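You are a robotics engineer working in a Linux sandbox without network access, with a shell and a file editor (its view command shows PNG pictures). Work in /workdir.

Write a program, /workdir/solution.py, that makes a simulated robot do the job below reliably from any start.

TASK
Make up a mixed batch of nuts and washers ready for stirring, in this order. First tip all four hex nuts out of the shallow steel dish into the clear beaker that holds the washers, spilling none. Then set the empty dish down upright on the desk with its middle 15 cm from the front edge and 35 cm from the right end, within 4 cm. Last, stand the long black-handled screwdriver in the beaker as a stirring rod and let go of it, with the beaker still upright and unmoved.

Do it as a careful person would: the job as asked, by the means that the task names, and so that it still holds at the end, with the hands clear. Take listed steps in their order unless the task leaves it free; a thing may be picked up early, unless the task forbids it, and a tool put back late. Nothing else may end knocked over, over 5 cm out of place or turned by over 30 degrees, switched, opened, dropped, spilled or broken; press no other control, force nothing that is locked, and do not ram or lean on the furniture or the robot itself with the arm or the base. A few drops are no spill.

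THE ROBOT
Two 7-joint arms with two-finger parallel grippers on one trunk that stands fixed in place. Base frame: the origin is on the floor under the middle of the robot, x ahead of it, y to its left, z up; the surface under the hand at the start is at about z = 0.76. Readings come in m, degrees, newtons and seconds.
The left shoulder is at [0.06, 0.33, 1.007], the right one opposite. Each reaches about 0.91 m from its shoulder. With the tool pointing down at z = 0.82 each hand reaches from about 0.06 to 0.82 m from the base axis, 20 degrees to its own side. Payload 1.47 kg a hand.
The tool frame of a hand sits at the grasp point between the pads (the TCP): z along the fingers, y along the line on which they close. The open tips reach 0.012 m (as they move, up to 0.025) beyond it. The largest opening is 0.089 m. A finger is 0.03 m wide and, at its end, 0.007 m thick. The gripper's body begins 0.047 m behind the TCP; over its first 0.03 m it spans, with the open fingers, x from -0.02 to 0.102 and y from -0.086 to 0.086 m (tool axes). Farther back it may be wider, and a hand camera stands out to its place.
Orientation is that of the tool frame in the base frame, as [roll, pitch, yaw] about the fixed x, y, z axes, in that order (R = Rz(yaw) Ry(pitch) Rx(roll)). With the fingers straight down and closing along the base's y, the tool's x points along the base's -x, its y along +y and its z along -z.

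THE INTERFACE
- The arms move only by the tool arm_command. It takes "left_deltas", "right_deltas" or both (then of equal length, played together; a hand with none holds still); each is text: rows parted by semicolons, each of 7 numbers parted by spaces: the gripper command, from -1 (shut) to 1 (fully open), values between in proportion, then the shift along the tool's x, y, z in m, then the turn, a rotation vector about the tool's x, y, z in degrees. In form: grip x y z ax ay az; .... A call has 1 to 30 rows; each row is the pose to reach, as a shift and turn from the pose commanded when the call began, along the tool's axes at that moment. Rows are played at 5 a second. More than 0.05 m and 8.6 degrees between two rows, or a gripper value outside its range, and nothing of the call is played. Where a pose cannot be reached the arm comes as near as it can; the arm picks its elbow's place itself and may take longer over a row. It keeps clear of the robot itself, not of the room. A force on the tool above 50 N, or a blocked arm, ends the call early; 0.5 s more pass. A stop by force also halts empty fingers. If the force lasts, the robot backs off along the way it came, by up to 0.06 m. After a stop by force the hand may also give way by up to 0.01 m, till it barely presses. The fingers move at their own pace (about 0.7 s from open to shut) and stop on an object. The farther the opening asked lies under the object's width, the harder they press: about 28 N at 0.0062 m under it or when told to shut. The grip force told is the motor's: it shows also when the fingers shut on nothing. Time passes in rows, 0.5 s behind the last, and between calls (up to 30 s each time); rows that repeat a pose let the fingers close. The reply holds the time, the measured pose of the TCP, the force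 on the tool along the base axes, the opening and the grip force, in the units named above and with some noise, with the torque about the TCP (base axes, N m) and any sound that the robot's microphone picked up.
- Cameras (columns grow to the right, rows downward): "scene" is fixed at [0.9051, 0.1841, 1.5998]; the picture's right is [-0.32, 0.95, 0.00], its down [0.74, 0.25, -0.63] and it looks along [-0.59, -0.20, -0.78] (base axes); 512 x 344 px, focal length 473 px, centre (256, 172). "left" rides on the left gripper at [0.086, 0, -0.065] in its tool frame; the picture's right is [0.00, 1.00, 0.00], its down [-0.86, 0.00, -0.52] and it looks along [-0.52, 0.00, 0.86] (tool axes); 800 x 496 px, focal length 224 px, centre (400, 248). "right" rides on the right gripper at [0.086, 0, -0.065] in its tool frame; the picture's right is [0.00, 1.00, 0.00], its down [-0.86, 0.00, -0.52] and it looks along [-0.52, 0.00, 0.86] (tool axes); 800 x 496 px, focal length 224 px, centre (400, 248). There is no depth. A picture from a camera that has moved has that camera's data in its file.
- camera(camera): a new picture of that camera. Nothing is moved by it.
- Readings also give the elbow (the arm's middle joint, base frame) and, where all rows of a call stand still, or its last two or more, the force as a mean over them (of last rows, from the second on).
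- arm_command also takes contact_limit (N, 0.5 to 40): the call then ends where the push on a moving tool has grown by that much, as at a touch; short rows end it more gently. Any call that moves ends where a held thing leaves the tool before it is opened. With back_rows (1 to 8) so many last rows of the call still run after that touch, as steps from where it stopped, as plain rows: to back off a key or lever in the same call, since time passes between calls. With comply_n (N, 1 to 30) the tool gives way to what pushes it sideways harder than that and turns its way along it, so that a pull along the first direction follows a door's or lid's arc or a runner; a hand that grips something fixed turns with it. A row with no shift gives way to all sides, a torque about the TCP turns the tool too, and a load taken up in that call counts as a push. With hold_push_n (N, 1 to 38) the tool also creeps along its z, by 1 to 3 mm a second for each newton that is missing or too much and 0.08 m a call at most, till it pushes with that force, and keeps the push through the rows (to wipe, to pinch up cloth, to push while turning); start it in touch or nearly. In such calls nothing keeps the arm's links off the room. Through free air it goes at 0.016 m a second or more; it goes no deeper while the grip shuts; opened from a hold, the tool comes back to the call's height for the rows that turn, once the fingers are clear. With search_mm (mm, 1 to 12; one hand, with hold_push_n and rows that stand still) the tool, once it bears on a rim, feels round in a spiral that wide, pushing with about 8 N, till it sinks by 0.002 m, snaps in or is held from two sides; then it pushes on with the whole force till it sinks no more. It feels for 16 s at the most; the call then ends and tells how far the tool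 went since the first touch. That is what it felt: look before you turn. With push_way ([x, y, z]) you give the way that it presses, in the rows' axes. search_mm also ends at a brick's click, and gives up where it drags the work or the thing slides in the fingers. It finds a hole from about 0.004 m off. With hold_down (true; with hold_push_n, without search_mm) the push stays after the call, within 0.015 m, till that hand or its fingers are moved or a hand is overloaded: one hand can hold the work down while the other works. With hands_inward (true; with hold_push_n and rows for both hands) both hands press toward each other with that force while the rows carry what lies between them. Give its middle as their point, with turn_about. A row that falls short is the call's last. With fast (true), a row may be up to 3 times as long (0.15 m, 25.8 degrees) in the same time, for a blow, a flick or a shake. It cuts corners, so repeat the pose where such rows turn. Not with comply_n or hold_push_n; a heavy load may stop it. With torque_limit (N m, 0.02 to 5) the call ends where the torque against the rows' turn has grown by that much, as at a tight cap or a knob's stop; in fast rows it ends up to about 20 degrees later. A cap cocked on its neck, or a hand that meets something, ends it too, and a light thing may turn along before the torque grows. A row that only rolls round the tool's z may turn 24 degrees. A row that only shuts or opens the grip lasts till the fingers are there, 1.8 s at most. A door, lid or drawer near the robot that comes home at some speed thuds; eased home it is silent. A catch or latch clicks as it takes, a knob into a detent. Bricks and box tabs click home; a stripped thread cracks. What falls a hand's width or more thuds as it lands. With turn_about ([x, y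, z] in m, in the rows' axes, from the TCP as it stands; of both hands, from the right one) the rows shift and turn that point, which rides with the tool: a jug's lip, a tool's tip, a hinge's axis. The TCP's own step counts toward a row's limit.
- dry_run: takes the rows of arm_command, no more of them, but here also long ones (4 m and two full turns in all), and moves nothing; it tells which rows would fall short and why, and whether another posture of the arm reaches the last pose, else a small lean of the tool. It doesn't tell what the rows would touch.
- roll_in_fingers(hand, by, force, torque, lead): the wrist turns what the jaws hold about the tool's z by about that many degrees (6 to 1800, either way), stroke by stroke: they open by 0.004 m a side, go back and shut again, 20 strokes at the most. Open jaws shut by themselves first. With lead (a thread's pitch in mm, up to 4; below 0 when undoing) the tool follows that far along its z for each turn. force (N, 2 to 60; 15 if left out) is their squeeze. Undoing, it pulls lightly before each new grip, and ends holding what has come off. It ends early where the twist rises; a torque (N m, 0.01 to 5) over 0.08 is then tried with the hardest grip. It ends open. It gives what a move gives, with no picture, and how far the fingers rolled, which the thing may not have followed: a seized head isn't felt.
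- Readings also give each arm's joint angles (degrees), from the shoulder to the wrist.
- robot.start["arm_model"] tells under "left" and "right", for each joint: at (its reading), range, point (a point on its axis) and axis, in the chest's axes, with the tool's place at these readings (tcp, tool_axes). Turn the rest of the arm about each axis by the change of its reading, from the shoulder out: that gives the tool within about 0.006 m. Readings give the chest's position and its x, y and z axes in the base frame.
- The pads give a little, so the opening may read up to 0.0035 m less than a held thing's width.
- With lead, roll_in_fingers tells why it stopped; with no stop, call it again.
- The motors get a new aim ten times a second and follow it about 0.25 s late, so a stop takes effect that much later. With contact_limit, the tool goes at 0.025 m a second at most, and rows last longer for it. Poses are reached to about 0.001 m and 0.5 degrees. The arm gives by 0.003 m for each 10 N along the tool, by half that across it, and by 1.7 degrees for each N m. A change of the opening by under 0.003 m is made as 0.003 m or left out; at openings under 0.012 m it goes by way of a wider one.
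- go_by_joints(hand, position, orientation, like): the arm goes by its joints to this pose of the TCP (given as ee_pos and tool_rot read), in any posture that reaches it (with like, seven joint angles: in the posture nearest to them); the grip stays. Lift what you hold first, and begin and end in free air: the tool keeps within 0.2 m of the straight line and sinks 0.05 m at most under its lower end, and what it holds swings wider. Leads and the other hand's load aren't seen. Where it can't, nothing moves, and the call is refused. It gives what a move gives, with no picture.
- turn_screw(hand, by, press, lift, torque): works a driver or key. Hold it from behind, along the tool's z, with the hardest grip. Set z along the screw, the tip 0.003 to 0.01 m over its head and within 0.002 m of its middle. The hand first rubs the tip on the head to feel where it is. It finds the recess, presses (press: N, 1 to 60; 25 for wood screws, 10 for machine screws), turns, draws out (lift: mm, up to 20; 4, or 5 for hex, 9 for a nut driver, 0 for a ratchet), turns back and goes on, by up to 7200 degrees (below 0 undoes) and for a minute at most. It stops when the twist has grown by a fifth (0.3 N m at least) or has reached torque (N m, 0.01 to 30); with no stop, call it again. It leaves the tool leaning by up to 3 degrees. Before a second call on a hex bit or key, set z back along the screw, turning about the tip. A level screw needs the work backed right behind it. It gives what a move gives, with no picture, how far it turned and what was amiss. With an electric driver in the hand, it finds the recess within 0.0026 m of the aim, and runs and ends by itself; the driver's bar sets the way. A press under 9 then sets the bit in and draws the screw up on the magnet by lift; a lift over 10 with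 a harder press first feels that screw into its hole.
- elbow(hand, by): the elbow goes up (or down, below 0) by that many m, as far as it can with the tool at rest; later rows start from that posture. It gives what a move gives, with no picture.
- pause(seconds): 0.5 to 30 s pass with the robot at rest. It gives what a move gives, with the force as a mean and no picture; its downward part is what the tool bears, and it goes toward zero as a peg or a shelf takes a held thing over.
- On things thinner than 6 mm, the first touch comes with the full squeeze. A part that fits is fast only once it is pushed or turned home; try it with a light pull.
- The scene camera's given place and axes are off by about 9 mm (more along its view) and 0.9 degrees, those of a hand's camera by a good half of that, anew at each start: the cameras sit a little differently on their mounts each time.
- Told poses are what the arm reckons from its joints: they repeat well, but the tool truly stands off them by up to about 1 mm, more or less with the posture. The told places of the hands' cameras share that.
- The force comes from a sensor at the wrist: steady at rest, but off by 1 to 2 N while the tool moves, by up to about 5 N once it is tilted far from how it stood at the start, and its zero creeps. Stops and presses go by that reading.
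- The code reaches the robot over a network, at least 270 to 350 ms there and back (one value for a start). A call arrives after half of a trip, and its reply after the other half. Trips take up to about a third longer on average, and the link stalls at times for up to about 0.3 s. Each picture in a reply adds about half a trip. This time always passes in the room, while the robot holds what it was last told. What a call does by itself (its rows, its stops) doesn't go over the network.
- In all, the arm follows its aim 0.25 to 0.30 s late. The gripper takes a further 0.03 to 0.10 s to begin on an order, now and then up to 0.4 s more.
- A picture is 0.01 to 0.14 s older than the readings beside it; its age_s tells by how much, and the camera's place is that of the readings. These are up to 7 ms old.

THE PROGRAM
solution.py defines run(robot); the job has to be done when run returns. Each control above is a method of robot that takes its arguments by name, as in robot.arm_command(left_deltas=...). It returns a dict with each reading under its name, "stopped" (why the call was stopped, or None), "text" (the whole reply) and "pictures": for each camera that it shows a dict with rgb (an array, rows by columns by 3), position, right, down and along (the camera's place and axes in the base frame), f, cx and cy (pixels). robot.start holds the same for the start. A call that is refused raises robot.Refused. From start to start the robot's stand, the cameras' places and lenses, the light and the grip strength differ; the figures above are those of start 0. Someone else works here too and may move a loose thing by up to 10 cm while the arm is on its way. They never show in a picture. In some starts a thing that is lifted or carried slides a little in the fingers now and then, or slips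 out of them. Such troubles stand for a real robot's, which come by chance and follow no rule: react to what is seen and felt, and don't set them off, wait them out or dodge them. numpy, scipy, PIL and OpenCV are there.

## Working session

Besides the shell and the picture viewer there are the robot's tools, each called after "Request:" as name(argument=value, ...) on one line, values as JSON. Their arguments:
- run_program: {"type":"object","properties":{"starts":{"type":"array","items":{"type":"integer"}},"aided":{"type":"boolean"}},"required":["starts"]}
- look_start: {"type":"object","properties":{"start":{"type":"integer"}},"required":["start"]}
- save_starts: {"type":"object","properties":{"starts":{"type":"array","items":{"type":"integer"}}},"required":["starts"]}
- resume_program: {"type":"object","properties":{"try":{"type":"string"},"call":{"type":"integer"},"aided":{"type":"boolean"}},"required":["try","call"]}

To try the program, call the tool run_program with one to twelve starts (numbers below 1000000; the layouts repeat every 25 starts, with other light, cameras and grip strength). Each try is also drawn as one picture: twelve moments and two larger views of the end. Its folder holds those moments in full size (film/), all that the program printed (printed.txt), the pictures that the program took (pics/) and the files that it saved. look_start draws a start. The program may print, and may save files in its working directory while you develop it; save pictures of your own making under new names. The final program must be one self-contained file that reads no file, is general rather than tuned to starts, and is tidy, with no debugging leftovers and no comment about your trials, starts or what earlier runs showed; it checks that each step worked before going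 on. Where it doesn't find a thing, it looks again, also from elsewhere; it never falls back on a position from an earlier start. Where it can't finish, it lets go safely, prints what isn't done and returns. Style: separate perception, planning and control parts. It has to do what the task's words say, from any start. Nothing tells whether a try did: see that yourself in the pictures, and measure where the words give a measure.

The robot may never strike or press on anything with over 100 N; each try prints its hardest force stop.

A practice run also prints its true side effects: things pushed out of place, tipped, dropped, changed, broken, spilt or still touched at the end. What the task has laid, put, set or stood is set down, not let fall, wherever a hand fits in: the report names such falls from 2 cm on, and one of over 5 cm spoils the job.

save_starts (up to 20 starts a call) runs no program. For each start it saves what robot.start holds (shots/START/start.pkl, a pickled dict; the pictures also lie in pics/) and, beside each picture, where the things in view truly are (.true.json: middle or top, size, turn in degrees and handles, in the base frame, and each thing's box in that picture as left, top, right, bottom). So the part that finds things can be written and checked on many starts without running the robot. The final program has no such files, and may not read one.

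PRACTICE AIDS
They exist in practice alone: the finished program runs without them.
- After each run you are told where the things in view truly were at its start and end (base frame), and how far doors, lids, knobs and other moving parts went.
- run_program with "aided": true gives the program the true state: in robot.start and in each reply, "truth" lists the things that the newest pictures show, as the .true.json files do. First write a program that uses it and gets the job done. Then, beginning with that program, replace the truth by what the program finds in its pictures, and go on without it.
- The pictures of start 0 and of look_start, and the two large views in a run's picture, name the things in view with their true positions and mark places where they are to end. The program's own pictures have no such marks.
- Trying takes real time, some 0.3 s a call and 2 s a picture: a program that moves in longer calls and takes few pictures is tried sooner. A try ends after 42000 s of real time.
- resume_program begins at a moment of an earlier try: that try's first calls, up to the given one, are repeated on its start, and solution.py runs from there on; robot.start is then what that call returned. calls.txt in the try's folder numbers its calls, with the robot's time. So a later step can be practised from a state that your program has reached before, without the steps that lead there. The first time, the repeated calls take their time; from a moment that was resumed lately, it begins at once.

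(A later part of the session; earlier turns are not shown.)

```bash
cd /workdir && for s in 21 22; do echo == $s; grep -E "HOLD right|HEARD|PRINT|pinch|slip|down|spot dish" runs/009_start$s/log.txt | awk '$1<100' | cut -c1-170 | sed 's/  */ /g' | head -34; done; grep -h -E "confirm|end |strays|touch|grip " runs/009_start*/log.txt | sed 's/array//g; s/  */ /g' | cut -c1-120
```

```text
== 21
 20.3 spot dish [ 0.5877 -0.1318] 0.62
 28.3 spot dish [ 0.5889 -0.131 ] 0.57
 32.3 spot dish [ 0.5884 -0.1315] 0.69
 34.7 spot dish [ 0.589 -0.1318] 0.65
 42.9 pinch 20.0000 -0.0025 0.0059 [ 0.0006 0.0004 -1.5 ] 0.76
 45.5 HEARD/STOP None stopped in row 5 (right hand): the held thing left the tool; the commanded pose is now the measured one [ 0.5417 -0.1486 0.8129]
 45.5 PRINT Setback: the right hand lost what it held.
 58.1 spot dish [ 0.5921 -0.1284] 0.60
 62.1 spot dish [ 0.5914 -0.1289] 0.69
 64.4 spot dish [ 0.592 -0.1292] 0.65
 72.3 pinch 20.0000 -0.0025 0.0059 [ 0.0003 0.0003 -1.25 ] 0.76
 74.9 HOLD right tip_nuts [ 1.7 39.8 35.7]
 74.9 slip [ 0.0001 0.0014 -1.25 ] 0.77
 77.7 HOLD right tip_nuts [ 1. 40.2 35.7]
 77.7 slip [ 0.0003 0.003 -1.75 ] 0.68
 82.9 HOLD right aim_dish [ 1.6 39.1 35.9]
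 82.9 slip [-0.0001 0.0034 -1.5 ] 0.77
 89.2 HOLD right tilt_dish [ 0.7 39.4 37.5]
== 22
 20.2 spot dish [ 0.5897 -0.1277] 0.60
 28.0 spot dish [ 0.5907 -0.1295] 0.52
 31.9 spot dish [ 0.5885 -0.1289] 0.66
 34.2 spot dish [ 0.5889 -0.1286] 0.65
 41.9 pinch 20.0000 -0.0023 0.0059 [ 0.0024 0.0014 -0.5 ] 0.75
 44.4 HOLD right tip_nuts [ 1.6 40. 36.3]
 44.4 slip [0.0019 0.0019 0. ] 0.75
 46.9 HOLD right tip_nuts [ 2.1 40.4 35.6]
 46.9 slip [ 0.002 0.0033 -0.25 ] 0.69
 52.0 HOLD right aim_dish [ 2. 39.7 36. ]
 52.0 slip [0.0018 0.0029 0. ] 0.74
 58.4 HOLD right tilt_dish [ 1.4 39.9 37.1]
 70.0 HOLD right tilt_dish [ 0.7 40.3 36.7]
 72.9 HOLD right tilt_dish [ 1.1 40.6 36.3]
 78.0 HOLD right tilt_dish [ 1.3 38.9 38.9]
 78.0 slip [ 0.001 0.0066 -1.75 ] 0.73
 83.1 HEARD/STOP None stopped in row 18 (right hand): the held thing left the tool; the commanded pose is now the measured one [ 0.4676 -0.1916 0.88 ]
 83.1 PRINT Setback: the right hand lost what it held.
 92.0 spot dish [ 0.5052 -0.2062] 0.45
 59.2 confirm [0.5192 0.0322] 0.88
102.6 strays [(([-0.026, -0.2 ]), 0.41), (([-0.077, -0.2 ]), 0.38), (([0.01 , 0.022]), 0.33)]
121.0 grip 0.0004 0.0260
141.7 touch 0.0067
153.2 end [0.5214 0.0288] 0.63 [-0.0207 -0.0022 0.0181 0.0043] 0.52
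 89.2 confirm [0.569 0.0274] 0.89
131.5 strays [(([-0.074, -0.2 ]), 0.43), (([-0.041, -0.2 ]), 0.37)]
150.2 grip 0.0012 0.0260
170.3 touch 0.0110
182.5 end [0.5695 0.0293] 0.62 [-0.0243 -0.0047 0.0187 0.0067] 0.56
 58.4 confirm [0.5703 0.0316] 0.89
 98.1 strays [(([-0.068, -0.2 ]), 0.43)]
116.5 grip 0.0006 0.0261
136.9 touch 0.0037
148.8 end [0.5697 0.0277] 0.58 [-0.0255 -0.009 0.0192 0.0038] 0.49
 57.1 confirm [0.5702 0.0316] 0.82
 98.0 strays [(([-0.023, -0.2 ]), 0.46), (([-0.08, -0.2 ]), 0.36), (([0.016, 0.022]), 0.13)]
115.8 grip 0.0010 0.0259
135.7 touch 0.0037
147.4 end [0.5698 0.028 ] 0.62 [-0.0261 -0.0078 0.0194 0.0048] 0.52
 59.0 confirm [0.5704 0.0264] 0.78
102.3 strays [(([0.01 , 0.022]), 0.48), (([-0.044, -0.2 ]), 0.37), (([ 0.013, -0.02 ]), 0.1)]
120.4 grip 0.0011 0.0260
139.6 touch 0.0211
151.1 end [0.5707 0.0288] 0.52 [-0.0267 -0.0045 0.0217 0.0068] 0.48
 59.3 confirm [ 0.5681 -0.0184] 0.83
102.5 strays [(([-0.026, -0.2 ]), 0.39), (([-0.089, -0.2 ]), 0.39), (([0.013, 0.019]), 0.14)]
119.9 grip 0.0007 0.0261
138.6 touch 0.0174
149.6 end [ 0.5703 -0.0202] 0.57 [-0.0267 -0.0005 0.0206 0.0041] 0.50
```

```bash
cd /workdir/dev && ls . parts && wc -l parts/* && cat parts/00_head.py parts/20_plan.py
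```

```text
.:
T.py
aided1.py
aided2.py
base.py
build.py
data.py
devhook.py
kin.py
mont.py
parts
sol.py
t_55.py
t_a.py
t_cal.py
t_cal2.py
t_det.py
t_det2.py
t_held.py
t_nut.py
t_ov.py
t_prof.py
vis.py

parts:
00_head.py
10_view.py
12_calib.py
14_fit.py
16_things.py
20_plan.py
30_control.py
   85 parts/00_head.py
   80 parts/10_view.py
   83 parts/12_calib.py
   94 parts/14_fit.py
  219 parts/16_things.py
  215 parts/20_plan.py
  460 parts/30_control.py
 1236 total
"""Tip the nuts into the beaker, set the dish down at its place, stand the screwdriver in the beaker.

The file has three parts: perception (what the hand cameras show), planning (which poses to take)
and control (moving the arms and checking every step).  Lengths are in metres, angles in degrees.
"""
from collections import namedtuple
from itertools import combinations

import cv2
import numpy as np
from scipy.optimize import least_squares
from scipy.spatial.transform import Rotation

# The task's measures.
GOAL_FROM_FRONT = 0.15
GOAL_FROM_RIGHT = 0.35
DESK_HEIGHT = 0.76

# The things.
DISH_RADIUS = 0.0495
DISH_HEIGHT = 0.019
DISH_WALL_LEAN = 21.0
BEAKER_RADIUS = 0.0345
BEAKER_HEIGHT = 0.095
DRIVER_LENGTH = 0.194
DRIVER_SLOPE = 3.0

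# The hands.
FULL_GAP = 0.0888
FINGER_REACH = 0.0245
PAD_END = np.array([0.0, 0.0, 0.017])
SHOULDER = {'left': np.array([0.06, 0.33]), 'right': np.array([0.06, -0.33])}

UP = np.array([0.0, 0.0, 1.0])
POINTING_DOWN = np.diag([-1.0, 1.0, -1.0])


class Pose(namedtuple('Pose', 'place axes')):
    """A frame: its origin, and its axes as the columns of a matrix."""

    def point(self, local):
        return self.place + np.asarray(local) @ self.axes.T

    def then(self, inner):
        """A frame that is given within this one."""
        return Pose(self.point(inner.place), self.axes @ inner.axes)

    def inverse(self):
        return Pose(-self.place @ self.axes, self.axes.T)

    def shifted(self, shift):
        return Pose(self.place + shift, self.axes)

    def advanced(self, distance):
        """This frame, moved along its own z."""
        return self.shifted(distance * self.axes[:, 2])


def heading(angle):
    """The level unit vector at this angle from the base's x."""
    angle = np.radians(angle)
    return np.stack([np.cos(angle), np.sin(angle), np.zeros_like(angle)], -1)


def bearing(vector):
    return float(np.degrees(np.arctan2(vector[1], vector[0])))


def about(axis, angle):
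    """The matrix of a turn about this axis."""
    return Rotation.from_rotvec(unit(np.asarray(axis, float)) * np.radians(angle)).as_matrix()


def unit(vectors):
    return vectors / np.maximum(np.linalg.norm(vectors, axis=-1, keepdims=True), 1e-9)


def wrapped(angle):
    return (angle + 180.0) % 360.0 - 180.0


def apart(a, b):
    """The level distance between two places."""
    return float(np.hypot(a[0] - b[0], a[1] - b[1]))


# ======================================================================================================
# Planning
# ======================================================================================================

TRAVEL_HEIGHT = DESK_HEIGHT + 0.17
LOWEST_YAW = {'left': -25.0, 'right': -335.0}


def on_desk(place, height=0.0):
    return np.array([place[0], place[1], DESK_HEIGHT + height])


def hanging(place, height, yaw, pitch=0.0, roll=0.0):
    """A tool pose this high over a place, with the fingers down and the camera looking toward the yaw."""
    return Pose(on_desk(place, height), about(UP, yaw) @ about((0, 1, 0), pitch) @ about((1, 0, 0), roll)
                @ POINTING_DOWN)


REST = {'left': hanging((0.42, 0.36), 0.34, 105), 'right': hanging((0.42, -0.36), 0.34, -50)}
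SURVEYS = (
    {'left': (hanging((0.5, 0.15), 0.26, 15), hanging((0.46, 0.24), 0.24, 105, 15)),
     'right': (hanging((0.5, -0.05), 0.26, -15), hanging((0.46, -0.14), 0.24, -100, 15))},
    {'left': (hanging((0.55, 0.3), 0.33, 100), hanging((0.52, 0.05), 0.33, 10)),
     'right': (hanging((0.52, -0.1), 0.33, -10), hanging((0.48, -0.4), 0.33, -80))},
)


def viewpoints(hand, place):
    """Poses from which a hand's camera sees a place and its surroundings: near at first, then from elsewhere."""
    yaws = (-40, -100, -20, -70, -10) if hand == 'right' else (195, 130, 170, 100, 60)
    shifts = ((0, 0), (0, 0), (-0.08, 0), (0, 0.12), (0, -0.12))
    for yaw, height, shift in zip(yaws, (0.22, 0.26, 0.32, 0.32, 0.32), shifts):
        reach = np.asarray(place[:2]) + shift + 0.03 * heading(yaw)[:2] - SHOULDER[hand]
        yield hanging(SHOULDER[hand] + reach * min(1.0, 0.64 / np.linalg.norm(reach)), height, yaw)


def yaw_of(hand, axes):
    """The tool's yaw, counted within the range through which that hand's wrist turns."""
    return (bearing(axes[:, 1]) - 90 - LOWEST_YAW[hand]) % 360 + LOWEST_YAW[hand]


def steps_between(start, end, stride, turn):
    """Poses from one pose to another, no farther apart than this stride and turn."""
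    rotation = Rotation.from_matrix(start.axes.T @ end.axes).as_rotvec()
    count = int(max(np.linalg.norm(end.place - start.place) / stride, np.degrees(np.linalg.norm(rotation)) / turn)) + 1
    return [Pose(start.place + share * (end.place - start.place),
                 start.axes @ Rotation.from_rotvec(share * rotation).as_matrix())
            for share in np.arange(1, count + 1) / count]


def route(hand, start, end):
    """Waypoints for an empty hand: up clear of the things, across with the wrist turning its free way, down."""
    def raised(pose):
        return pose.shifted(max(0.0, TRAVEL_HEIGHT - pose.place[2]) * UP)
    first, last = raised(start), raised(end)
    swing = yaw_of(hand, end.axes) - yaw_of(hand, start.axes)
    halfway = [Pose((first.place + last.place) / 2, about(UP, swing / 2) @ start.axes)] if abs(swing) > 150 else []
    return [first, *halfway, last, end]


def beaker_clearance(tool, gap, beaker):
    """How far the hand, with its camera and wrist, stays from the beaker."""
    body = [(x, y, z) for x in np.linspace(-0.035, 0.102, 7) for y in (-0.04, 0, 0.04) for z in (-0.047, -0.08, -0.12)]
    fingers = [(x, side * (gap / 2 + out), z) for x in (-0.018, 0.018) for side in (-1, 1)
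               for out, z in ((0.008, FINGER_REACH), (0.02, -0.012), (0.04, -0.047))]
    points = tool.point(body + fingers)
    beside = np.linalg.norm(points[:, :2] - beaker, axis=1) - BEAKER_RADIUS - 0.005
    return float(np.maximum(beside, points[:, 2] - DESK_HEIGHT - BEAKER_HEIGHT).min())


def holding(thing, hold):
    """The tool pose that brings a thing, held like this, to this pose."""
    return thing.then(hold.inverse())


# ---- The dish: its frame lies in the middle of its rim, x away from the fingers and z up -------------

PINCH_GAP = 0.022
DISH_CARRY_LIFT = BEAKER_HEIGHT + 0.028
LIP_OVER_RIM = np.array([(0, DISH_HEIGHT + 0.028), (20, 0.03), (55, 0.016), (75, 0.004), (90, 0.001), (120, 0.001)])

Pour = namedtuple('Pour', 'way grip')


def level_dish(place, angle, lift=0.0):
    return Pose(on_desk(place, DISH_HEIGHT + lift), about(UP, angle))


def pinch_pose(place, angle):
    """The tool pose with one finger on either side of the dish's wall, short of its floor."""
    axes = about(UP, angle - 90) @ about((1, 0, 0), DISH_WALL_LEAN) @ POINTING_DOWN
    return Pose(on_desk(place, 0.008) - 0.0425 * heading(angle), axes).advanced(-FINGER_REACH)


def pinch_hold(tool, angle):
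    """The dish in the tool frame, when the fingers have shut at this pose on the wall of the standing dish."""
    tips = tool.advanced(FINGER_REACH).place
    wall = 0.0425 - (DESK_HEIGHT + 0.008 - tips[2]) * np.tan(np.radians(DISH_WALL_LEAN))
    return tool.inverse().then(level_dish(tips + wall * heading(angle), angle))


def pinch_headings(place, beaker, liked, avoided=()):
    """Headings from which to pinch the dish here: best those clear of the beaker and near the liked one."""
    def cost(angle):
        clearance = min(beaker_clearance(pinch_pose(place, angle).advanced(-back), PINCH_GAP, beaker)
                        for back in (0.0, 0.04))
        return (max(0.0, 0.035 - clearance) * 1e4 + abs(angle - liked)
                + 200 * any(abs(angle - other) < 35 for other in avoided))
    return sorted(np.arange(-130.0, 61.0, 10.0), key=cost)


def passes_near(start, end, place, distance):
    """Whether the level way between two points comes within this distance of a place."""
    return min(apart(point, place) for point in np.linspace(start[:2], end[:2], 40)) < distance


def dish_route(start, place, angle, beaker):
    """Poses of the level dish from where its rim is now to just above a place, over the beaker where need be."""
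    low = level_dish(place, angle, 0.015)
    blocked = passes_near(start, place, beaker, 0.19)
    if apart(start, place) < 0.02 or not blocked:
        return [level_dish(place, angle, min(0.04, start[2] - DESK_HEIGHT - DISH_HEIGHT)), low]
    return [level_dish(start, angle, DISH_CARRY_LIFT), level_dish(place, angle, DISH_CARRY_LIFT), low]


def dish_viewpoints(beaker, angle):
    """Poses of the carried dish at which the hand's camera sees the beaker's place and its surroundings."""
    return [level_dish(on_desk(beaker) + 0.06 * heading(angle) + aside * heading(angle - 90), angle, 0.2)
            for aside in (0.04, -0.04, 0.11)]


def pour_options(beaker):
    """Ways to tip the dish, across the arm's reach, and the heading that it then has from the fingers."""
    across = bearing(beaker - SHOULDER['right']) - 90
    return [Pour(across + turn, across + turn + offset)
            for offset in (45, 58, 70) for turn in (0, 15, -15, 30)]


def tipped_dish(beaker, pour, tilt):
    """The dish at this tilt, with the lowest point of its rim just over the beaker's mouth."""
    way = heading(pour.way)
    tipping = about(np.cross(UP, way), tilt)
    lip = on_desk(beaker, BEAKER_HEIGHT + np.interp(tilt, *LIP_OVER_RIM.T)) - 0.008 * way
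    return Pose(lip - tipping @ way * DISH_RADIUS, tipping @ about(UP, pour.grip))


# ---- The screwdriver: its frame lies in its tip, x toward the butt -----------------------------------

DRIVER_GRIP_AT = 0.165


def driver_frame(tip, angle, rise):
    """The screwdriver with its tip here and its butt toward this heading, raised by this angle."""
    return Pose(tip, about(UP, angle) @ about((0, 1, 0), -rise))


def lying_frame(at):
    return driver_frame(lying_driver(at[None])[0][0], at[2], DRIVER_SLOPE)


def across_only(far, near):
    """A lying screwdriver's place along its axis from a far view, and across it from a near one."""
    across = heading(near[2] + 90)[:2]
    return np.r_[far[:2] + across * (across @ (near[:2] - far[:2])), near[2]]


def handle_pose(at):
    """The tool pose with the fingertips on the desk on either side of the handle's thickest part."""
    return hanging(lying_frame(at).point((DRIVER_GRIP_AT, 0, 0)), FINGER_REACH, at[2] + 180)


def standing_headings(beaker):
    """Headings toward which the screwdriver may lean in the beaker."""
    return bearing(beaker - SHOULDER['left']) + np.array([45, 60, 30, 75, 15])


def driver_in_beaker(beaker, angle, lean, tip_back, tip_height):
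    return driver_frame(on_desk(beaker, tip_height) - tip_back * heading(angle), angle, 90 - lean)


def driver_stages(beaker, angle):
    """The way in: the tip over the mouth, down toward the near wall, and to where it must meet the floor."""
    return [driver_in_beaker(beaker, angle, *stage) for stage in
            ((20, 0.0, BEAKER_HEIGHT + 0.022), (20, 0.018, 0.07), (22, 0.023, 0.035), (22, 0.023, -0.01))]


def leaning_driver(beaker, angle, tip_height):
    """The screwdriver on its tip, all but resting against the far rim."""
    return driver_in_beaker(beaker, angle, 26, 0.023, tip_height + 0.001)


def driver_route(start, over):
    """Poses of the screwdriver from where it is to over the beaker: its tip rises above the rim beside it."""
    if start.place[2] > over.place[2] - 0.01:
        return [over]
    away = unit((start.place - over.place) * (1, 1, 0))
    beside = over.shifted(min(0.09, apart(start.place, over.place)) * away)
    return [*steps_between(start, beside, 0.03, 12.0), over]


def driver_route_back(start, low, beaker):
    """Poses of the screwdriver from wherever it is to just above its place on the desk."""
    if apart(start.place, low.place) < 0.02:
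        return [low]
    clear = start.shifted((DESK_HEIGHT + BEAKER_HEIGHT + 0.022 - start.place[2]) * UP)
    if apart(start.place, beaker) > 0.085:
        return [clear, low]
    return [clear, *driver_route(low, clear)[-2::-1], low]


def watch_pose(beaker):
    """The right hand's pose for seeing the beaker and what is held over it from the side."""
    return hanging(beaker + (0.055, -0.185), 0.175, -8, pitch=15, roll=35)
```

```bash
cd /workdir/dev && cat parts/30_control.py
```

```text
# ======================================================================================================
# Control
# ======================================================================================================

class Setback(Exception):
    """A step did not work as meant and may be tried again."""


class Unfinished(Exception):
    """The job cannot be carried on."""


class Arm:
    """One arm, moved through poses in the base frame."""
    FREE, CARRY, GENTLE = (0.04, 7.5), (0.02, 5.0), (0.006, 2.0)

    def __init__(self, robot, hand):
        self.robot, self.hand = robot, hand
        self.reading = robot.start
        self.asked_gap = FULL_GAP
        self.mount = np.zeros(6)
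        self.hold = self.first_hold = self.first_slip = None

    @property
    def pose(self):
        return Pose(np.array(self.reading[self.hand + '_ee_pos'], float),
                    Rotation.from_euler('xyz', self.reading[self.hand + '_tool_rot'], degrees=True).as_matrix())

    @property
    def gap(self):
        return self.reading[self.hand + '_finger_gap']

    @property
    def load(self):
        """The pose of the held thing."""
        return self.pose.then(self.hold)

    def look(self):
        picture = self.robot.camera(camera=self.hand)['pictures'][self.hand]
        return View(picture, self.hand, self.pose, self.gap, self.mount)

    def rows(self, poses):
        grip, here, rows = 2 * self.asked_gap / FULL_GAP - 1, self.pose.inverse(), []
        for pose in poses:
            change = here.then(pose)
            turn = Rotation.from_matrix(change.axes).as_rotvec(degrees=True)
            rows.append(' '.join(f'{value:.5f}' for value in (grip, *change.place, *turn)))
        return {self.hand + '_deltas': '; '.join(rows)}

    def reaches(self, poses):
        return 'fall short' not in self.robot.dry_run(**self.rows(poses))['text']

    def play(self, poses, **options):
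        """Play the poses; tell whether that ended early."""
        for first in range(0, len(poses), 30):
            try:
                self.reading = self.robot.arm_command(**self.rows(poses[first:first + 30]), **options)
            except self.robot.Refused as refusal:
                raise Setback(f'a move of the {self.hand} arm was refused: {refusal}') from refusal
            if self.hold is not None and self.gap < 0.002:
                self.hold = None
                raise Setback(f'the {self.hand} hand lost what it held')
            if self.reading['stopped']:
                return True
        return False

    def move(self, waypoints, pace, slack=0.01):
        """Move through free air and check the arrival."""
        poses = []
        for start, end in zip([self.pose, *waypoints], waypoints):
            poses += steps_between(start, end, *pace)
        if self.play(poses):
            raise Setback(f'the {self.hand} arm was stopped: {self.reading["stopped"]}')
        left_over = self.pose.inverse().then(poses[-1])
        if np.linalg.norm(left_over.place) + 0.1 * Rotation.from_matrix(left_over.axes).magnitude() > slack:
            raise Setback(f'the {self.hand} arm fell short')

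    def travel(self, pose, gap=None, slack=0.01):
        """Take the empty hand to a pose, over the things on the desk."""
        waypoints = route(self.hand, self.pose, pose)
        if gap is not None and self.pose.place[2] < TRAVEL_HEIGHT - 0.04:
            self.move(waypoints[:1], self.FREE)
        self.asked_gap = self.asked_gap if gap is None else gap
        self.move(waypoints, self.FREE, slack)

    def carry(self, frames, pace, slack=0.01):
        """Take the held thing through these poses."""
        self.move([holding(frame, self.hold) for frame in frames], pace, slack)

    def feel_toward(self, pose, force, stride=0.002):
        """Move slowly toward a pose; tell whether the tool touched something on the way."""
        return self.play(steps_between(self.pose, pose, stride, 2.0), contact_limit=force)

    def set_gap(self, gap):
        self.asked_gap = gap
        self.play([self.pose])

    def take(self, hold, slip):
        """Note a fresh hold, and what the cameras measure for it as the zero of later slips."""
        self.hold, self.first_hold, self.first_slip = hold, hold, slip

    def follow(self, slip):
        """Bring the hold up to date with a measured slip; return how far the thing has slid toward the tips."""
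        change = slip - self.first_slip
        self.hold = Pose(*(part[0] for part in slipped(self.first_hold, change[None])))
        return change[1]

    def release(self, gap):
        self.hold = None
        self.set_gap(gap)


class Job:
    """The three steps, each checked with the cameras and tried again after a setback."""
    FINDERS = {'dish': (find_dish, 0.38), 'beaker': (find_beaker, 0.42), 'screwdriver': (find_driver, 0.48)}

    def __init__(self, robot):
        self.robot = robot
        self.left, self.right = Arm(robot, 'left'), Arm(robot, 'right')
        self.wood = self.desk = self.first_views = None
        self.places = {}
        self.bad_pinches = []
        self.tipped = False
        self.not_done = ['tip the nuts into the beaker', 'set the dish down at its place',
                         'stand the screwdriver in the beaker']
        self.faults = set()

    def run(self):
        self.attempt(self.survey, 2)
        for step in (self.tip_nuts, self.place_dish, self.stand_driver):
            self.attempt(step, 7)
            self.not_done.pop(0)

    def attempt(self, step, tries):
        for _ in range(tries):
            try:
                return step()
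            except Setback as setback:
                print(f'Setback: {setback}.')
                self.clear_hands()
        raise Unfinished('too many setbacks')

    def clear_hands(self):
        """Put down what the hands hold where it was taken from, and take them out of the way."""
        for arm, put_down in ((self.left, self.lay_driver_down),
                              (self.right, lambda: self.set_dish_down(self.places['dish']))):
            for _ in range(3):
                try:
                    if arm.hold is not None:
                        put_down()
                    arm.travel(REST[arm.hand], FULL_GAP, slack=0.1)
                    break
                except Setback as setback:
                    print(f'Setback: {setback}.')

    # ---- Looking ------------------------------------------------------------------------------------

    def survey(self):
        """Look over the desk with both hands, calibrate their cameras and find the desk's edges and the things."""
        views = []
        for poses in SURVEYS:
            fresh = []
            for arm in (self.left, self.right):
                for pose in poses[arm.hand]:
                    arm.travel(pose, slack=0.1)
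                    fresh.append(arm.look())
                arm.travel(REST[arm.hand], slack=0.1)
            views += fresh
            self.wood = wood_warmth(views)
            mounts, agreeing = calibrate(views, self.wood)
            self.left.mount, self.right.mount = mounts['left'], mounts['right']
            self.desk = find_desk(views, self.wood)
            if self.desk is None or agreeing < 40:
                continue
            self.first_views = self.first_views or fresh
            front = self.desk.corner[0]
            if all([self.spot(name, fresh, ((front, -0.6), (front + 0.4, 0.6))) for name in self.FINDERS]):
                return
        raise Setback('the desk or a thing on it was not found')

    def spot(self, name, views, corners=None):
        """Find a thing in these views, by default round its last place; tell whether it was found."""
        finder, least = self.FINDERS[name]
        if corners is None:
            corners = (self.places[name][:2] - 0.14, self.places[name][:2] + 0.14)
        match = finder(views, self.wood, *corners)
        NOTE('spot', name, match)
        if match.score >= least:
            self.places[name] = match.at
        return match.score >= least

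    def locate(self, name, arm):
        """Find a thing anew with an empty hand, from one viewpoint after another."""
        for pose in viewpoints(arm.hand, self.places[name]):
            arm.travel(pose, FULL_GAP, slack=0.1)
            view = arm.look()
            if self.spot(name, [view]):
                return view
        self.clear_hands()
        self.survey()
        raise Setback(f'the {name} had to be sought all over the desk')

    def recheck(self, name, view, tolerance):
        """Make sure that a thing is still about where it was last seen."""
        before = self.places[name]
        if not self.spot(name, [view]):
            raise Setback(f'the {name} is not to be seen at its place')
        if apart(self.places[name], before) > tolerance:
            raise Setback(f'the {name} has moved')

    # ---- The dish -----------------------------------------------------------------------------------

    def pick_dish(self, liked):
        """Pinch the dish's wall with the right hand and lift the dish a little."""
        arm = self.right
        for angle in pinch_headings(self.places['dish'], self.places['beaker'], liked, self.bad_pinches):
            pinch = pinch_pose(self.places['dish'], angle)
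            if arm.reaches([pinch.advanced(-0.11), pinch]):
                break
        else:
            raise Unfinished('the dish is out of reach')
        arm.travel(pinch.advanced(-0.11), PINCH_GAP)
        self.recheck('dish', arm.look(), 0.015)
        arm.move([pinch_pose(self.places['dish'], angle).advanced(-0.03)], Arm.CARRY)
        self.recheck('dish', arm.look(), 0.006)
        pinch = pinch_pose(self.places['dish'], angle)
        if not arm.feel_toward(pinch, 3.0, 0.004):
            arm.set_gap(0.012)
            arm.feel_toward(pinch.advanced(0.008), 2.0, 0.001)
        deep_enough = arm.pose.place[2] < pinch.place[2] + 0.0005
        if deep_enough:
            arm.set_gap(0.0)
        hold = pinch_hold(arm.pose, angle)
        match = find_dish_slip(arm.look(), self.wood, hold)
        NOTE('pinch', angle, arm.pose.place[2] - pinch.place[2], arm.gap, match)
        if not (deep_enough and 0.002 < arm.gap < 0.011 and match.score > 0.45):
            self.bad_pinches.append(angle)
            self.leave_dish()
            raise Setback('the fingers did not get a proper hold of the dish')
        arm.take(hold, match.at)
        arm.move([arm.pose.shifted(0.025 * UP)], Arm.GENTLE)
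        self.check_dish(0.0055)

    def look_at_dish(self):
        """See how the dish sits in the fingers: the view, and how far it has slid (None if that doesn't show)."""
        view = self.right.look()
        match = find_dish_slip(view, self.wood, self.right.first_hold)
        NOTE('slip', match)
        return view, self.right.follow(match.at) if match.score > 0.4 else None

    def check_dish(self, allowed):
        view, slid = self.look_at_dish()
        if slid is None or slid > allowed:
            raise Setback('the dish has slid in the fingers')
        return view

    def leave_dish(self):
        self.right.release(PINCH_GAP)
        self.right.move([self.right.pose.advanced(-0.03)], Arm.GENTLE)
        self.right.move([self.right.pose.advanced(-0.08)], Arm.CARRY)

    def set_dish_down(self, place):
        """Carry the level dish over a place, lower it till it touches and let go."""
        arm = self.right
        angle = pinch_headings(place, self.places['beaker'], bearing(arm.load.axes[:, 0]))[0]
        arm.carry(dish_route(arm.load.place, place, angle, self.places['beaker']), Arm.CARRY)
        self.look_at_dish()
        touched = arm.feel_toward(holding(level_dish(place, angle, -0.008), arm.hold), 2.0, 0.001)
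        NOTE('down', touched, arm.load.place)
        if not touched or arm.load.place[2] > DESK_HEIGHT + DISH_HEIGHT + 0.01:
            arm.move([arm.pose.shifted(0.03 * UP)], Arm.GENTLE)
            raise Setback('the dish did not come to rest on the desk')
        self.places['dish'] = np.array(place)
        self.leave_dish()

    def tilt_dish(self, pour, start, end, turn):
        tilts = np.linspace(start, end, 5)[1:]
        self.right.carry([tipped_dish(self.places['beaker'], pour, tilt) for tilt in tilts], (0.015, turn))

    def aim_dish(self):
        """Bring the dish half tilted over the beaker, and see that the beaker is there; return the way to tip."""
        arm = self.right
        for _ in range(4):
            beaker = self.places['beaker']
            for pour in pour_options(beaker):
                if arm.reaches([holding(tipped_dish(beaker, pour, tilt), arm.hold) for tilt in range(0, 121, 15)]):
                    break
            else:
                raise Unfinished('the beaker is out of reach')
            NOTE('pour', pour)
            arm.carry([tipped_dish(beaker, pour, 0)], (0.015, 4.0))
            self.check_dish(0.011)
            self.tilt_dish(pour, 0, 55, 2.5)
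            view = arm.look()
            view.hide(dish_outline(arm.load))
            match = glass_rim_near(view, beaker)
            NOTE('confirm', match)
            if match.score > 0.58 and apart(match.at, beaker) < 0.008:
                return pour
            self.tilt_dish(pour, 55, 0, 5.0)
            self.locate_beaker_past_dish(pour.grip)
        raise Setback('the dish could not be brought over the beaker')

    def locate_beaker_past_dish(self, angle):
        for frame in dish_viewpoints(self.places['beaker'], angle):
            self.right.carry([frame], Arm.CARRY, slack=0.1)
            view = self.check_dish(0.011)
            view.hide(dish_outline(self.right.load))
            if self.spot('beaker', [view]):
                return
        raise Setback('the beaker is not to be seen')

    def tip_nuts(self):
        arm = self.right
        self.locate('beaker', arm)
        view = self.locate('dish', arm)
        if self.tipped and not has_nuts(view, level_dish(self.places['dish'], 0.0)):
            return
        self.spot('beaker', [view])
        self.pick_dish(pour_options(self.places['beaker'])[0].grip)
        arm.carry([level_dish(arm.load.place, bearing(arm.load.axes[:, 0]), DISH_CARRY_LIFT)], Arm.CARRY)
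        self.check_dish(0.007)
        pour = self.aim_dish()
        self.tipped = True
        self.tilt_dish(pour, 55, 99, 1.0)
        self.tilt_dish(pour, 99, 115, 2.0)
        self.tilt_dish(pour, 115, 0, 6.5)
        if has_nuts(self.look_at_dish()[0], arm.load):
            raise Setback('there are still nuts in the dish')

    def place_dish(self):
        arm, goal = self.right, self.desk.place(GOAL_FROM_FRONT, GOAL_FROM_RIGHT)
        if arm.hold is None:
            self.spot('beaker', [self.locate('dish', arm)])
            if apart(self.places['dish'], goal) < 0.02:
                return
            self.pick_dish(0.0)
        self.set_dish_down(goal)
        self.recheck('dish', arm.look(), 0.02)

    # ---- The screwdriver ----------------------------------------------------------------------------

    def pick_driver(self):
        """Grip the handle with the left hand, as deep as the desk allows, and lift the screwdriver a little."""
        arm = self.left
        self.locate('screwdriver', arm)
        lying = self.places['screwdriver']
        arm.travel(handle_pose(lying).shifted(0.14 * UP), 0.05)
        arm.move([handle_pose(lying).shifted(0.06 * UP)], Arm.CARRY)
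        self.recheck('screwdriver', arm.look(), 0.012)
        lying = self.places['screwdriver'] = across_only(lying, self.places['screwdriver'])
        grip = handle_pose(lying)
        if not arm.feel_toward(grip.shifted(0.004 * UP), 3.0, 0.004):
            arm.set_gap(0.034)
            arm.feel_toward(grip.shifted(-0.003 * UP), 1.5, 0.001)
        deep_enough = arm.pose.place[2] < grip.place[2] + 0.005
        if deep_enough:
            arm.set_gap(0.0)
        NOTE('grip', arm.pose.place[2] - grip.place[2], arm.gap)
        if not (deep_enough and 0.019 < arm.gap < 0.031):
            self.leave_lying_driver()
            raise Setback('the fingers did not get a proper hold of the screwdriver')
        hold = arm.pose.inverse().then(lying_frame(lying))
        arm.take(hold, find_driver_slip([arm.look(), self.right.look()], self.wood, arm.pose, hold).at)
        arm.move([arm.pose.shifted(0.025 * UP)], Arm.GENTLE)
        if self.look_at_driver()[1] > 0.0035:
            raise Setback('the screwdriver has slid in the fingers')

    def look_at_driver(self):
        """See how the screwdriver sits in the fingers: the watching hand's view, and how far it has slid."""
        views = [self.left.look(), self.right.look()]
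        match = find_driver_slip(views, self.wood, self.left.pose, self.left.first_hold)
        NOTE('slip', match)
        return views[1], self.left.follow(match.at) if match.score > 0.3 else 0.0

    def leave_lying_driver(self):
        self.left.release(0.05)
        self.left.move([self.left.pose.shifted(0.05 * UP)], Arm.CARRY)

    def lay_driver_down(self):
        """Lay the held screwdriver back where it was taken from."""
        arm, lying = self.left, lying_frame(self.places['screwdriver'])
        arm.carry(driver_route_back(arm.load, lying.shifted(0.02 * UP), self.places['beaker']), Arm.CARRY)
        arm.feel_toward(holding(lying.shifted(-0.008 * UP), arm.hold), 1.5)
        self.leave_lying_driver()

    def watch_beaker(self):
        """Put the right hand where it sees the beaker from the side, and look for spilt nuts on the way."""
        views = [self.locate('beaker', self.right)]
        beaker = self.places['beaker']
        self.right.travel(watch_pose(beaker), slack=0.1)
        views.append(self.right.look())
        if any(apart(stray, beaker) > 0.04 and apart(stray, self.places['dish']) > 0.06
               for stray in find_strays(self.first_views, views, self.wood, beaker)):
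            self.faults.add('a nut seems to lie on the desk')

    def aim_driver(self):
        """Bring the screwdriver's tip over the beaker, and see that the beaker is there; return the way it leans."""
        arm = self.left
        for _ in range(4):
            beaker = self.places['beaker']
            for angle in standing_headings(beaker):
                stages = driver_stages(beaker, angle)
                if arm.reaches([holding(frame, arm.hold) for frame in stages]):
                    break
            else:
                raise Unfinished('the beaker is out of reach')
            arm.carry(driver_route(arm.load, stages[0]), Arm.CARRY)
            if not self.spot('beaker', [self.look_at_driver()[0]]):
                break
            if apart(self.places['beaker'], beaker) < 0.008:
                self.places['beaker'] = beaker
                return angle
            self.right.travel(watch_pose(self.places['beaker']), slack=0.1)
            self.spot('beaker', [self.right.look()])
        raise Setback('the screwdriver could not be brought over the beaker')

    def stand_driver(self):
        arm = self.left
        self.watch_beaker()
        self.pick_driver()
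        self.spot('beaker', [self.right.look()])
        angle = self.aim_driver()
        beaker = self.places['beaker']
        *way_in, floor = driver_stages(beaker, angle)
        arm.carry(way_in, (0.01, 3.0))
        self.look_at_driver()
        if not arm.feel_toward(holding(floor, arm.hold), 1.5):
            raise Setback("the screwdriver did not touch the beaker's floor")
        NOTE('touch', arm.load.place[2] - DESK_HEIGHT)
        arm.carry([leaning_driver(beaker, angle, arm.load.place[2] - DESK_HEIGHT)], (0.005, 1.0))
        arm.release(0.035)
        self.robot.pause(seconds=1.0)
        arm.set_gap(0.07)
        arm.move([arm.pose.advanced(-0.08)], (0.01, 3.0))
        views = [arm.look(), self.right.look()]
        arm.move([arm.pose.shifted(0.08 * UP)], Arm.FREE, slack=0.1)
        self.check_standing(views)

    def check_standing(self, views):
        """See that the beaker is upright at its place, with the screwdriver standing in it."""
        beaker = beaker_near(views, self.wood, self.places['beaker'])
        standing = find_standing_driver(views, self.wood, beaker.at)
        NOTE('end', beaker, standing)
        if standing.score < 0.35:
            raise Setback('the screwdriver is not to be seen in the beaker')
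        if beaker.score < 0.35 or apart(beaker.at, self.places['beaker']) > 0.01:
            self.faults.add('the beaker does not seem to stand where it stood')


def run(robot):
    job = Job(robot)
    try:
        job.run()
    except Unfinished as reason:
        print(f'Giving up: {reason}. Not done: {"; ".join(job.not_done)}.')
    job.clear_hands()
    for fault in sorted(job.faults):
        print(f'Not as asked: {fault}.')
```

```bash
cd /workdir/dev && cat parts/10_view.py parts/12_calib.py parts/14_fit.py
```

```text
# ======================================================================================================
# Perception
# ======================================================================================================

class View:
    """A picture of a hand's camera, with the pose of that hand."""

    def __init__(self, picture, hand, tool, gap, mount):
        self.hand, self.tool, self.gap = hand, tool, gap
        self.rgb = np.asarray(picture['rgb'], np.float32)
        self.focal = picture['f']
        self.middle = np.array([picture['cx'], picture['cy']]) - 0.5
        self.told = Pose(np.array(picture['position']),
                         np.array([picture['right'], picture['down'], picture['along']]).T)
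        smooth = cv2.GaussianBlur(self.rgb, (0, 0), 0.7)
        self.light = np.log(smooth.mean(2) + 10.0)
        self.warmth = (smooth @ np.float32([1.0, -0.5, -0.5])) / (smooth.sum(2) + 15.0)
        self.edges = edge_tensor(self.light) + edge_tensor(2.5 * self.warmth)
        self.set_mount(mount)

    def eye_for(self, mount):
        """The camera's pose, if it sits on its mount off by this shift and turn."""
        return self.told.then(Pose(mount[:3], Rotation.from_rotvec(mount[3:]).as_matrix()))

    def set_mount(self, mount):
        self.eye = self.eye_for(mount)
        self.free = np.ones(self.light.shape, np.float32)
        for corners in own_hand_parts(self.gap):
            self.hide(self.tool.point(corners))

    def hide(self, corners):
        """Leave out the part of the picture that a convex body covers."""
        pixels = np.clip(self.project(corners), -4000, 4000).astype(np.int32)
        cv2.fillConvexPoly(self.free, cv2.convexHull(pixels), 0.0)

    def project(self, points):
        seen = (points - self.eye.place).astype(np.float32) @ self.eye.axes.astype(np.float32)
        return (seen[..., :2] * (self.focal / np.maximum(seen[..., 2:], 1e-3)) + self.middle).astype(np.float32)

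    def on_desk(self, pixels, mount):
        """Where the rays of these pixels meet the desk's plane."""
        eye = self.eye_for(mount)
        rays = np.c_[(pixels - self.middle) / self.focal, np.ones(len(pixels))] @ eye.axes.T
        return eye.place + rays * ((DESK_HEIGHT - eye.place[2]) / rays[:, 2:])


def edge_tensor(image):
    """Per pixel: the doubled-angle direction of the slope (two values) and its squared size."""
    dx, dy = (cv2.Sobel(image, cv2.CV_32F, *order, scale=1 / 8) for order in ((1, 0), (0, 1)))
    return cv2.GaussianBlur(np.dstack([dx * dx - dy * dy, 2 * dx * dy, dx * dx + dy * dy]), (0, 0), 1.0)


def own_hand_parts(gap):
    """Convex bodies, in the tool frame, that enclose the fingers and the gripper's body."""
    tip = np.interp(gap, [0.03, 0.05, 0.07, FULL_GAP], [0.025, 0.023, 0.019, 0.012]) + 0.002
    inner = gap / 2 - 0.002
    parts = [np.array([[x, y, z] for x in (-0.04, 0.026) for y in (-0.09, 0.09) for z in (-0.045, -0.085)])]
    for side in (-1, 1):
        pad = [(y, z) for y in (inner, inner + 0.013) for z in (tip, tip - 0.04)]
        link = [(inner, tip - 0.036), (inner + 0.019, tip - 0.034), (0.01, -0.05), (inner + 0.04, -0.05)]
        for outline, half_width in ((pad, 0.0165), (link, 0.018)):
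            parts.append(np.array([[x, side * y, z] for y, z in outline for x in (-half_width, half_width)]))
    return parts


def pick(image, pixels):
    """The image's values at these pixels; zero outside it."""
    flat = pixels.reshape(-1, 2)
    rows = np.zeros((-(-len(flat) // 512) * 512, 2), np.float32)
    rows[:len(flat)] = flat
    values = cv2.remap(image, rows.reshape(-1, 512, 2), None, cv2.INTER_LINEAR)
    return values.reshape(len(rows), -1)[:len(flat)].reshape(pixels.shape[:-1] + image.shape[2:])


def level_grid(low, high, step, height):
    """Points of a level plane between two corners: rows along x, columns along y."""
    x, y = np.meshgrid(np.arange(low[0], high[0], step), np.arange(low[1], high[1], step), indexing='ij')
    return np.stack([x, y, np.full_like(x, height)], -1)


# ---- The cameras' mounts, from the wood grain that several views share ------------------------------

def wood_warmth(views):
    """How warm the desk's colour shows under the hands."""
    values = []
    for view in views:
        pixels = view.project(level_grid(view.tool.place - 0.1, view.tool.place + 0.1, 0.005, DESK_HEIGHT))
        values.append(pick(view.warmth, pixels)[pick(view.free, pixels) > 0.99])
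    return float(np.median(np.concatenate(values)))


def grain_map(view, grid, wood):
    """The fine grain of the desk's top on the grid, and where it shows as bare wood from near enough."""
    pixels = view.project(grid)
    light = pick(view.light, pixels)
    offset = grid - view.eye.place
    near = np.hypot(offset[..., 0], offset[..., 1]) < -1.25 * offset[..., 2]
    bare = (pick(view.free * (view.warmth > 0.55 * wood), pixels) > 0.99) & near
    return cv2.GaussianBlur(light, (0, 0), 1.0) - cv2.GaussianBlur(light, (0, 0), 4.0), bare


def match_grain(first, second, reach, half=16):
    """Patches of one grain map found again in another: cell, shift, and how sharply the shift is known."""
    size = 2 * half + 1
    usable = cv2.blur((first[1] & second[1]).astype(np.float32), (size, size)) > 0.99
    edge = half + reach
    for i in range(edge, usable.shape[0] - edge, half + 4):
        for j in range(edge, usable.shape[1] - edge, half + 4):
            if not usable[i, j]:
                continue
            fit = cv2.matchTemplate(second[0][i - edge:i + edge + 1, j - edge:j + edge + 1],
                                    first[0][i - half:i + half + 1, j - half:j + half + 1], cv2.TM_CCOEFF_NORMED)
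            a, b = np.unravel_index(fit.argmax(), fit.shape)
            if fit[a, b] < 0.55 or not (0 < a < 2 * reach and 0 < b < 2 * reach):
                continue
            top = fit[a - 1:a + 2, b - 1:b + 2]
            slope = np.array([top[2, 1] - top[0, 1], top[1, 2] - top[1, 0]]) / 2
            twist = (top[2, 2] + top[0, 0] - top[2, 0] - top[0, 2]) / 4
            curve = -np.array([[top[2, 1] + top[0, 1] - 2 * top[1, 1], twist],
                               [twist, top[1, 2] + top[1, 0] - 2 * top[1, 1]]])
            if np.linalg.eigvalsh(curve)[0] > 0.01:
                shift = np.array([a, b]) - reach + np.linalg.solve(curve, slope)
                yield (i, j), shift, np.linalg.cholesky(curve / np.trace(curve)).T


def calibrate(views, wood):
    """Each camera's error on its mount, such that the grain agrees in all views, and how many patches agree."""
    step = 0.0015
    spread = np.array([0.005] * 3 + [0.008] * 3)
    eyes = np.array([view.eye.place for view in views])
    grid = level_grid(eyes.min(0) - 0.3, eyes.max(0) + 0.3, step, DESK_HEIGHT)

    def mounts_of(errors):
        return {'left': errors[:6] * spread, 'right': errors[6:] * spread}

    def misfit_mm(errors, pairs):
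        mounts, parts = mounts_of(errors), []
        for a, b, pixels_a, pixels_b, weights in pairs:
            gaps = a.on_desk(pixels_a, mounts[a.hand]) - b.on_desk(pixels_b, mounts[b.hand])
            parts.append(np.einsum('nij,nj->ni', weights, gaps[:, :2]).ravel() * 1000)
        return np.concatenate(parts)

    errors, agreeing = np.zeros(12), 0
    for reach, tolerance_mm in ((24, 2.0), (5, 0.4)):
        maps, pairs = [grain_map(view, grid, wood) for view in views], []
        for a, b in combinations(range(len(views)), 2):
            found = list(match_grain(maps[a], maps[b], reach))
            if found:
                points = np.array([grid[cell] for cell, _, _ in found])
                shifts = np.array([[*shift, 0.0] for _, shift, _ in found]) * step
                pairs.append((views[a], views[b], views[a].project(points), views[b].project(points + shifts),
                              np.array([weight for _, _, weight in found])))
        if not pairs:
            break
        for _ in range(5):
            trust = 1 / np.hypot(tolerance_mm, misfit_mm(errors, pairs))
            errors = least_squares(lambda e: np.r_[trust * misfit_mm(e, pairs), e], errors, max_nfev=4).x
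        agreeing = int((np.abs(misfit_mm(errors, pairs)) < 0.5).sum()) // 2
        for view in views:
            view.set_mount(mounts_of(errors)[view.hand])
    return mounts_of(errors), agreeing


# ---- Matching shapes to views -----------------------------------------------------------------------

Match = namedtuple('Match', 'at score')
NO_MATCH = Match(None, -1.0)


def mean_seen(values, seen, least=0.4):
    """The mean over the seen points (last axis); it shrinks where less than a share of them is seen."""
    return (values * seen).sum(-1) / np.maximum(seen.sum(-1), least * seen.shape[-1])


def edge_along(view, points, tangents, faint):
    """How clearly an edge runs along a curve, from -1 to 1 at each point, and which points are seen."""
    pixels = view.project(points)
    way = unit(view.project(points + 0.001 * tangents) - pixels)
    tensor = pick(view.edges, pixels)
    across = tensor[..., 0] * (way[..., 1] ** 2 - way[..., 0] ** 2) - tensor[..., 1] * 2 * way[..., 0] * way[..., 1]
    return across / (tensor[..., 2] + faint ** 2), pick(view.free, pixels) > 0.99


def woodiness(view, points, wood):
    """1 where the points show as much colour as the desk, 0 where they show grey, and which of them are seen."""
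    pixels = view.project(points)
    return np.minimum(abs(pick(view.warmth, pixels)) / (0.8 * wood), 1), pick(view.free, pixels) > 0.99


def over_views(views, judge):
    """The mean of what several views say, each counting as far as it sees the thing."""
    def score(candidates):
        verdicts = [judge(view, candidates) for view in views]
        return (sum(value * share for value, share in verdicts)
                / np.maximum(sum(share for _, share in verdicts), 0.4))
    return score


def best_near(score, start, reach, step):
    """The best candidate on a grid round the start, then on ever finer ones round that."""
    at, reach, step = (np.array(value, float) for value in (start, reach, step))
    for _ in range(4):
        offsets = [np.arange(-round(r / s), round(r / s) + 1) * s for r, s in zip(reach, step)]
        candidates = at + np.stack(np.meshgrid(*offsets), -1).reshape(-1, len(at))
        scores = score(candidates)
        at, reach, step = candidates[scores.argmax()], np.minimum(reach, 1.5 * step), step / 2
    return Match(at, float(scores.max()))


def best_of(matches):
    return max(matches, key=lambda match: match.score, default=NO_MATCH)


class DeskMap:
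    """The desk from above: how much like bare wood each cell looks, taken over all views that see it."""
    STEP = 0.003

    def __init__(self, views, wood, low, high, height=DESK_HEIGHT + 0.008):
        self.grid = level_grid(low, high, self.STEP, height)
        total, weights = 0.0, 0.0
        for view in views:
            value, seen = woodiness(view, self.grid, wood)
            glare = pick(view.light, view.project(self.grid)) > np.log(215.0)
            weight = seen * np.where(glare, 0.1, 1.0) * unit(view.eye.place - self.grid)[..., 2] ** 2
            total, weights = total + weight * value, weights + weight
        self.seen = weights > 1e-3
        self.wood = np.where(self.seen, total / np.maximum(weights, 1e-3), 1.0).astype(np.float32)

    def standing_out(self, inside, border):
        """For each cell, how much less like wood a shape there is than its border."""
        x, y = np.mgrid[-30:31, -30:31] * self.STEP
        core, rim = inside(x, y), border(x, y)
        return cv2.filter2D(self.wood, -1, np.float32(rim / rim.sum() - core / core.sum()))

    def peaks(self, values, count):
        """The cells of the highest local maxima."""
        rows, columns = np.nonzero((values == cv2.dilate(values, np.ones((15, 15)))) & (values > 0.1))
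        return [(rows[k], columns[k]) for k in np.argsort(-values[rows, columns])[:count]]

    def round_spots(self, radius, outside, count):
        values = self.standing_out(lambda x, y: np.hypot(x, y) < radius,
                                   lambda x, y: abs(np.hypot(x, y) - outside) < 0.005)
        return [self.grid[cell][:2] for cell in self.peaks(values, count)]

    def bars(self, length, width, count):
        """Middle and heading of long spots."""
        angles, stack = np.arange(0, 180, 10), []
        for cos, sin, _ in heading(angles):
            def within(x, y, margin):
                return (abs(x * cos + y * sin) < length / 2 + margin) & (abs(y * cos - x * sin) < width / 2 + margin)
            stack.append(self.standing_out(lambda x, y: within(x, y, 0.0),
                                           lambda x, y: within(x, y, 0.018) & ~within(x, y, 0.008)))
        stack = np.array(stack)
        return [(self.grid[cell][:2], angles[stack[:, cell[0], cell[1]].argmax()])
                for cell in self.peaks(stack.max(0), count)]
```

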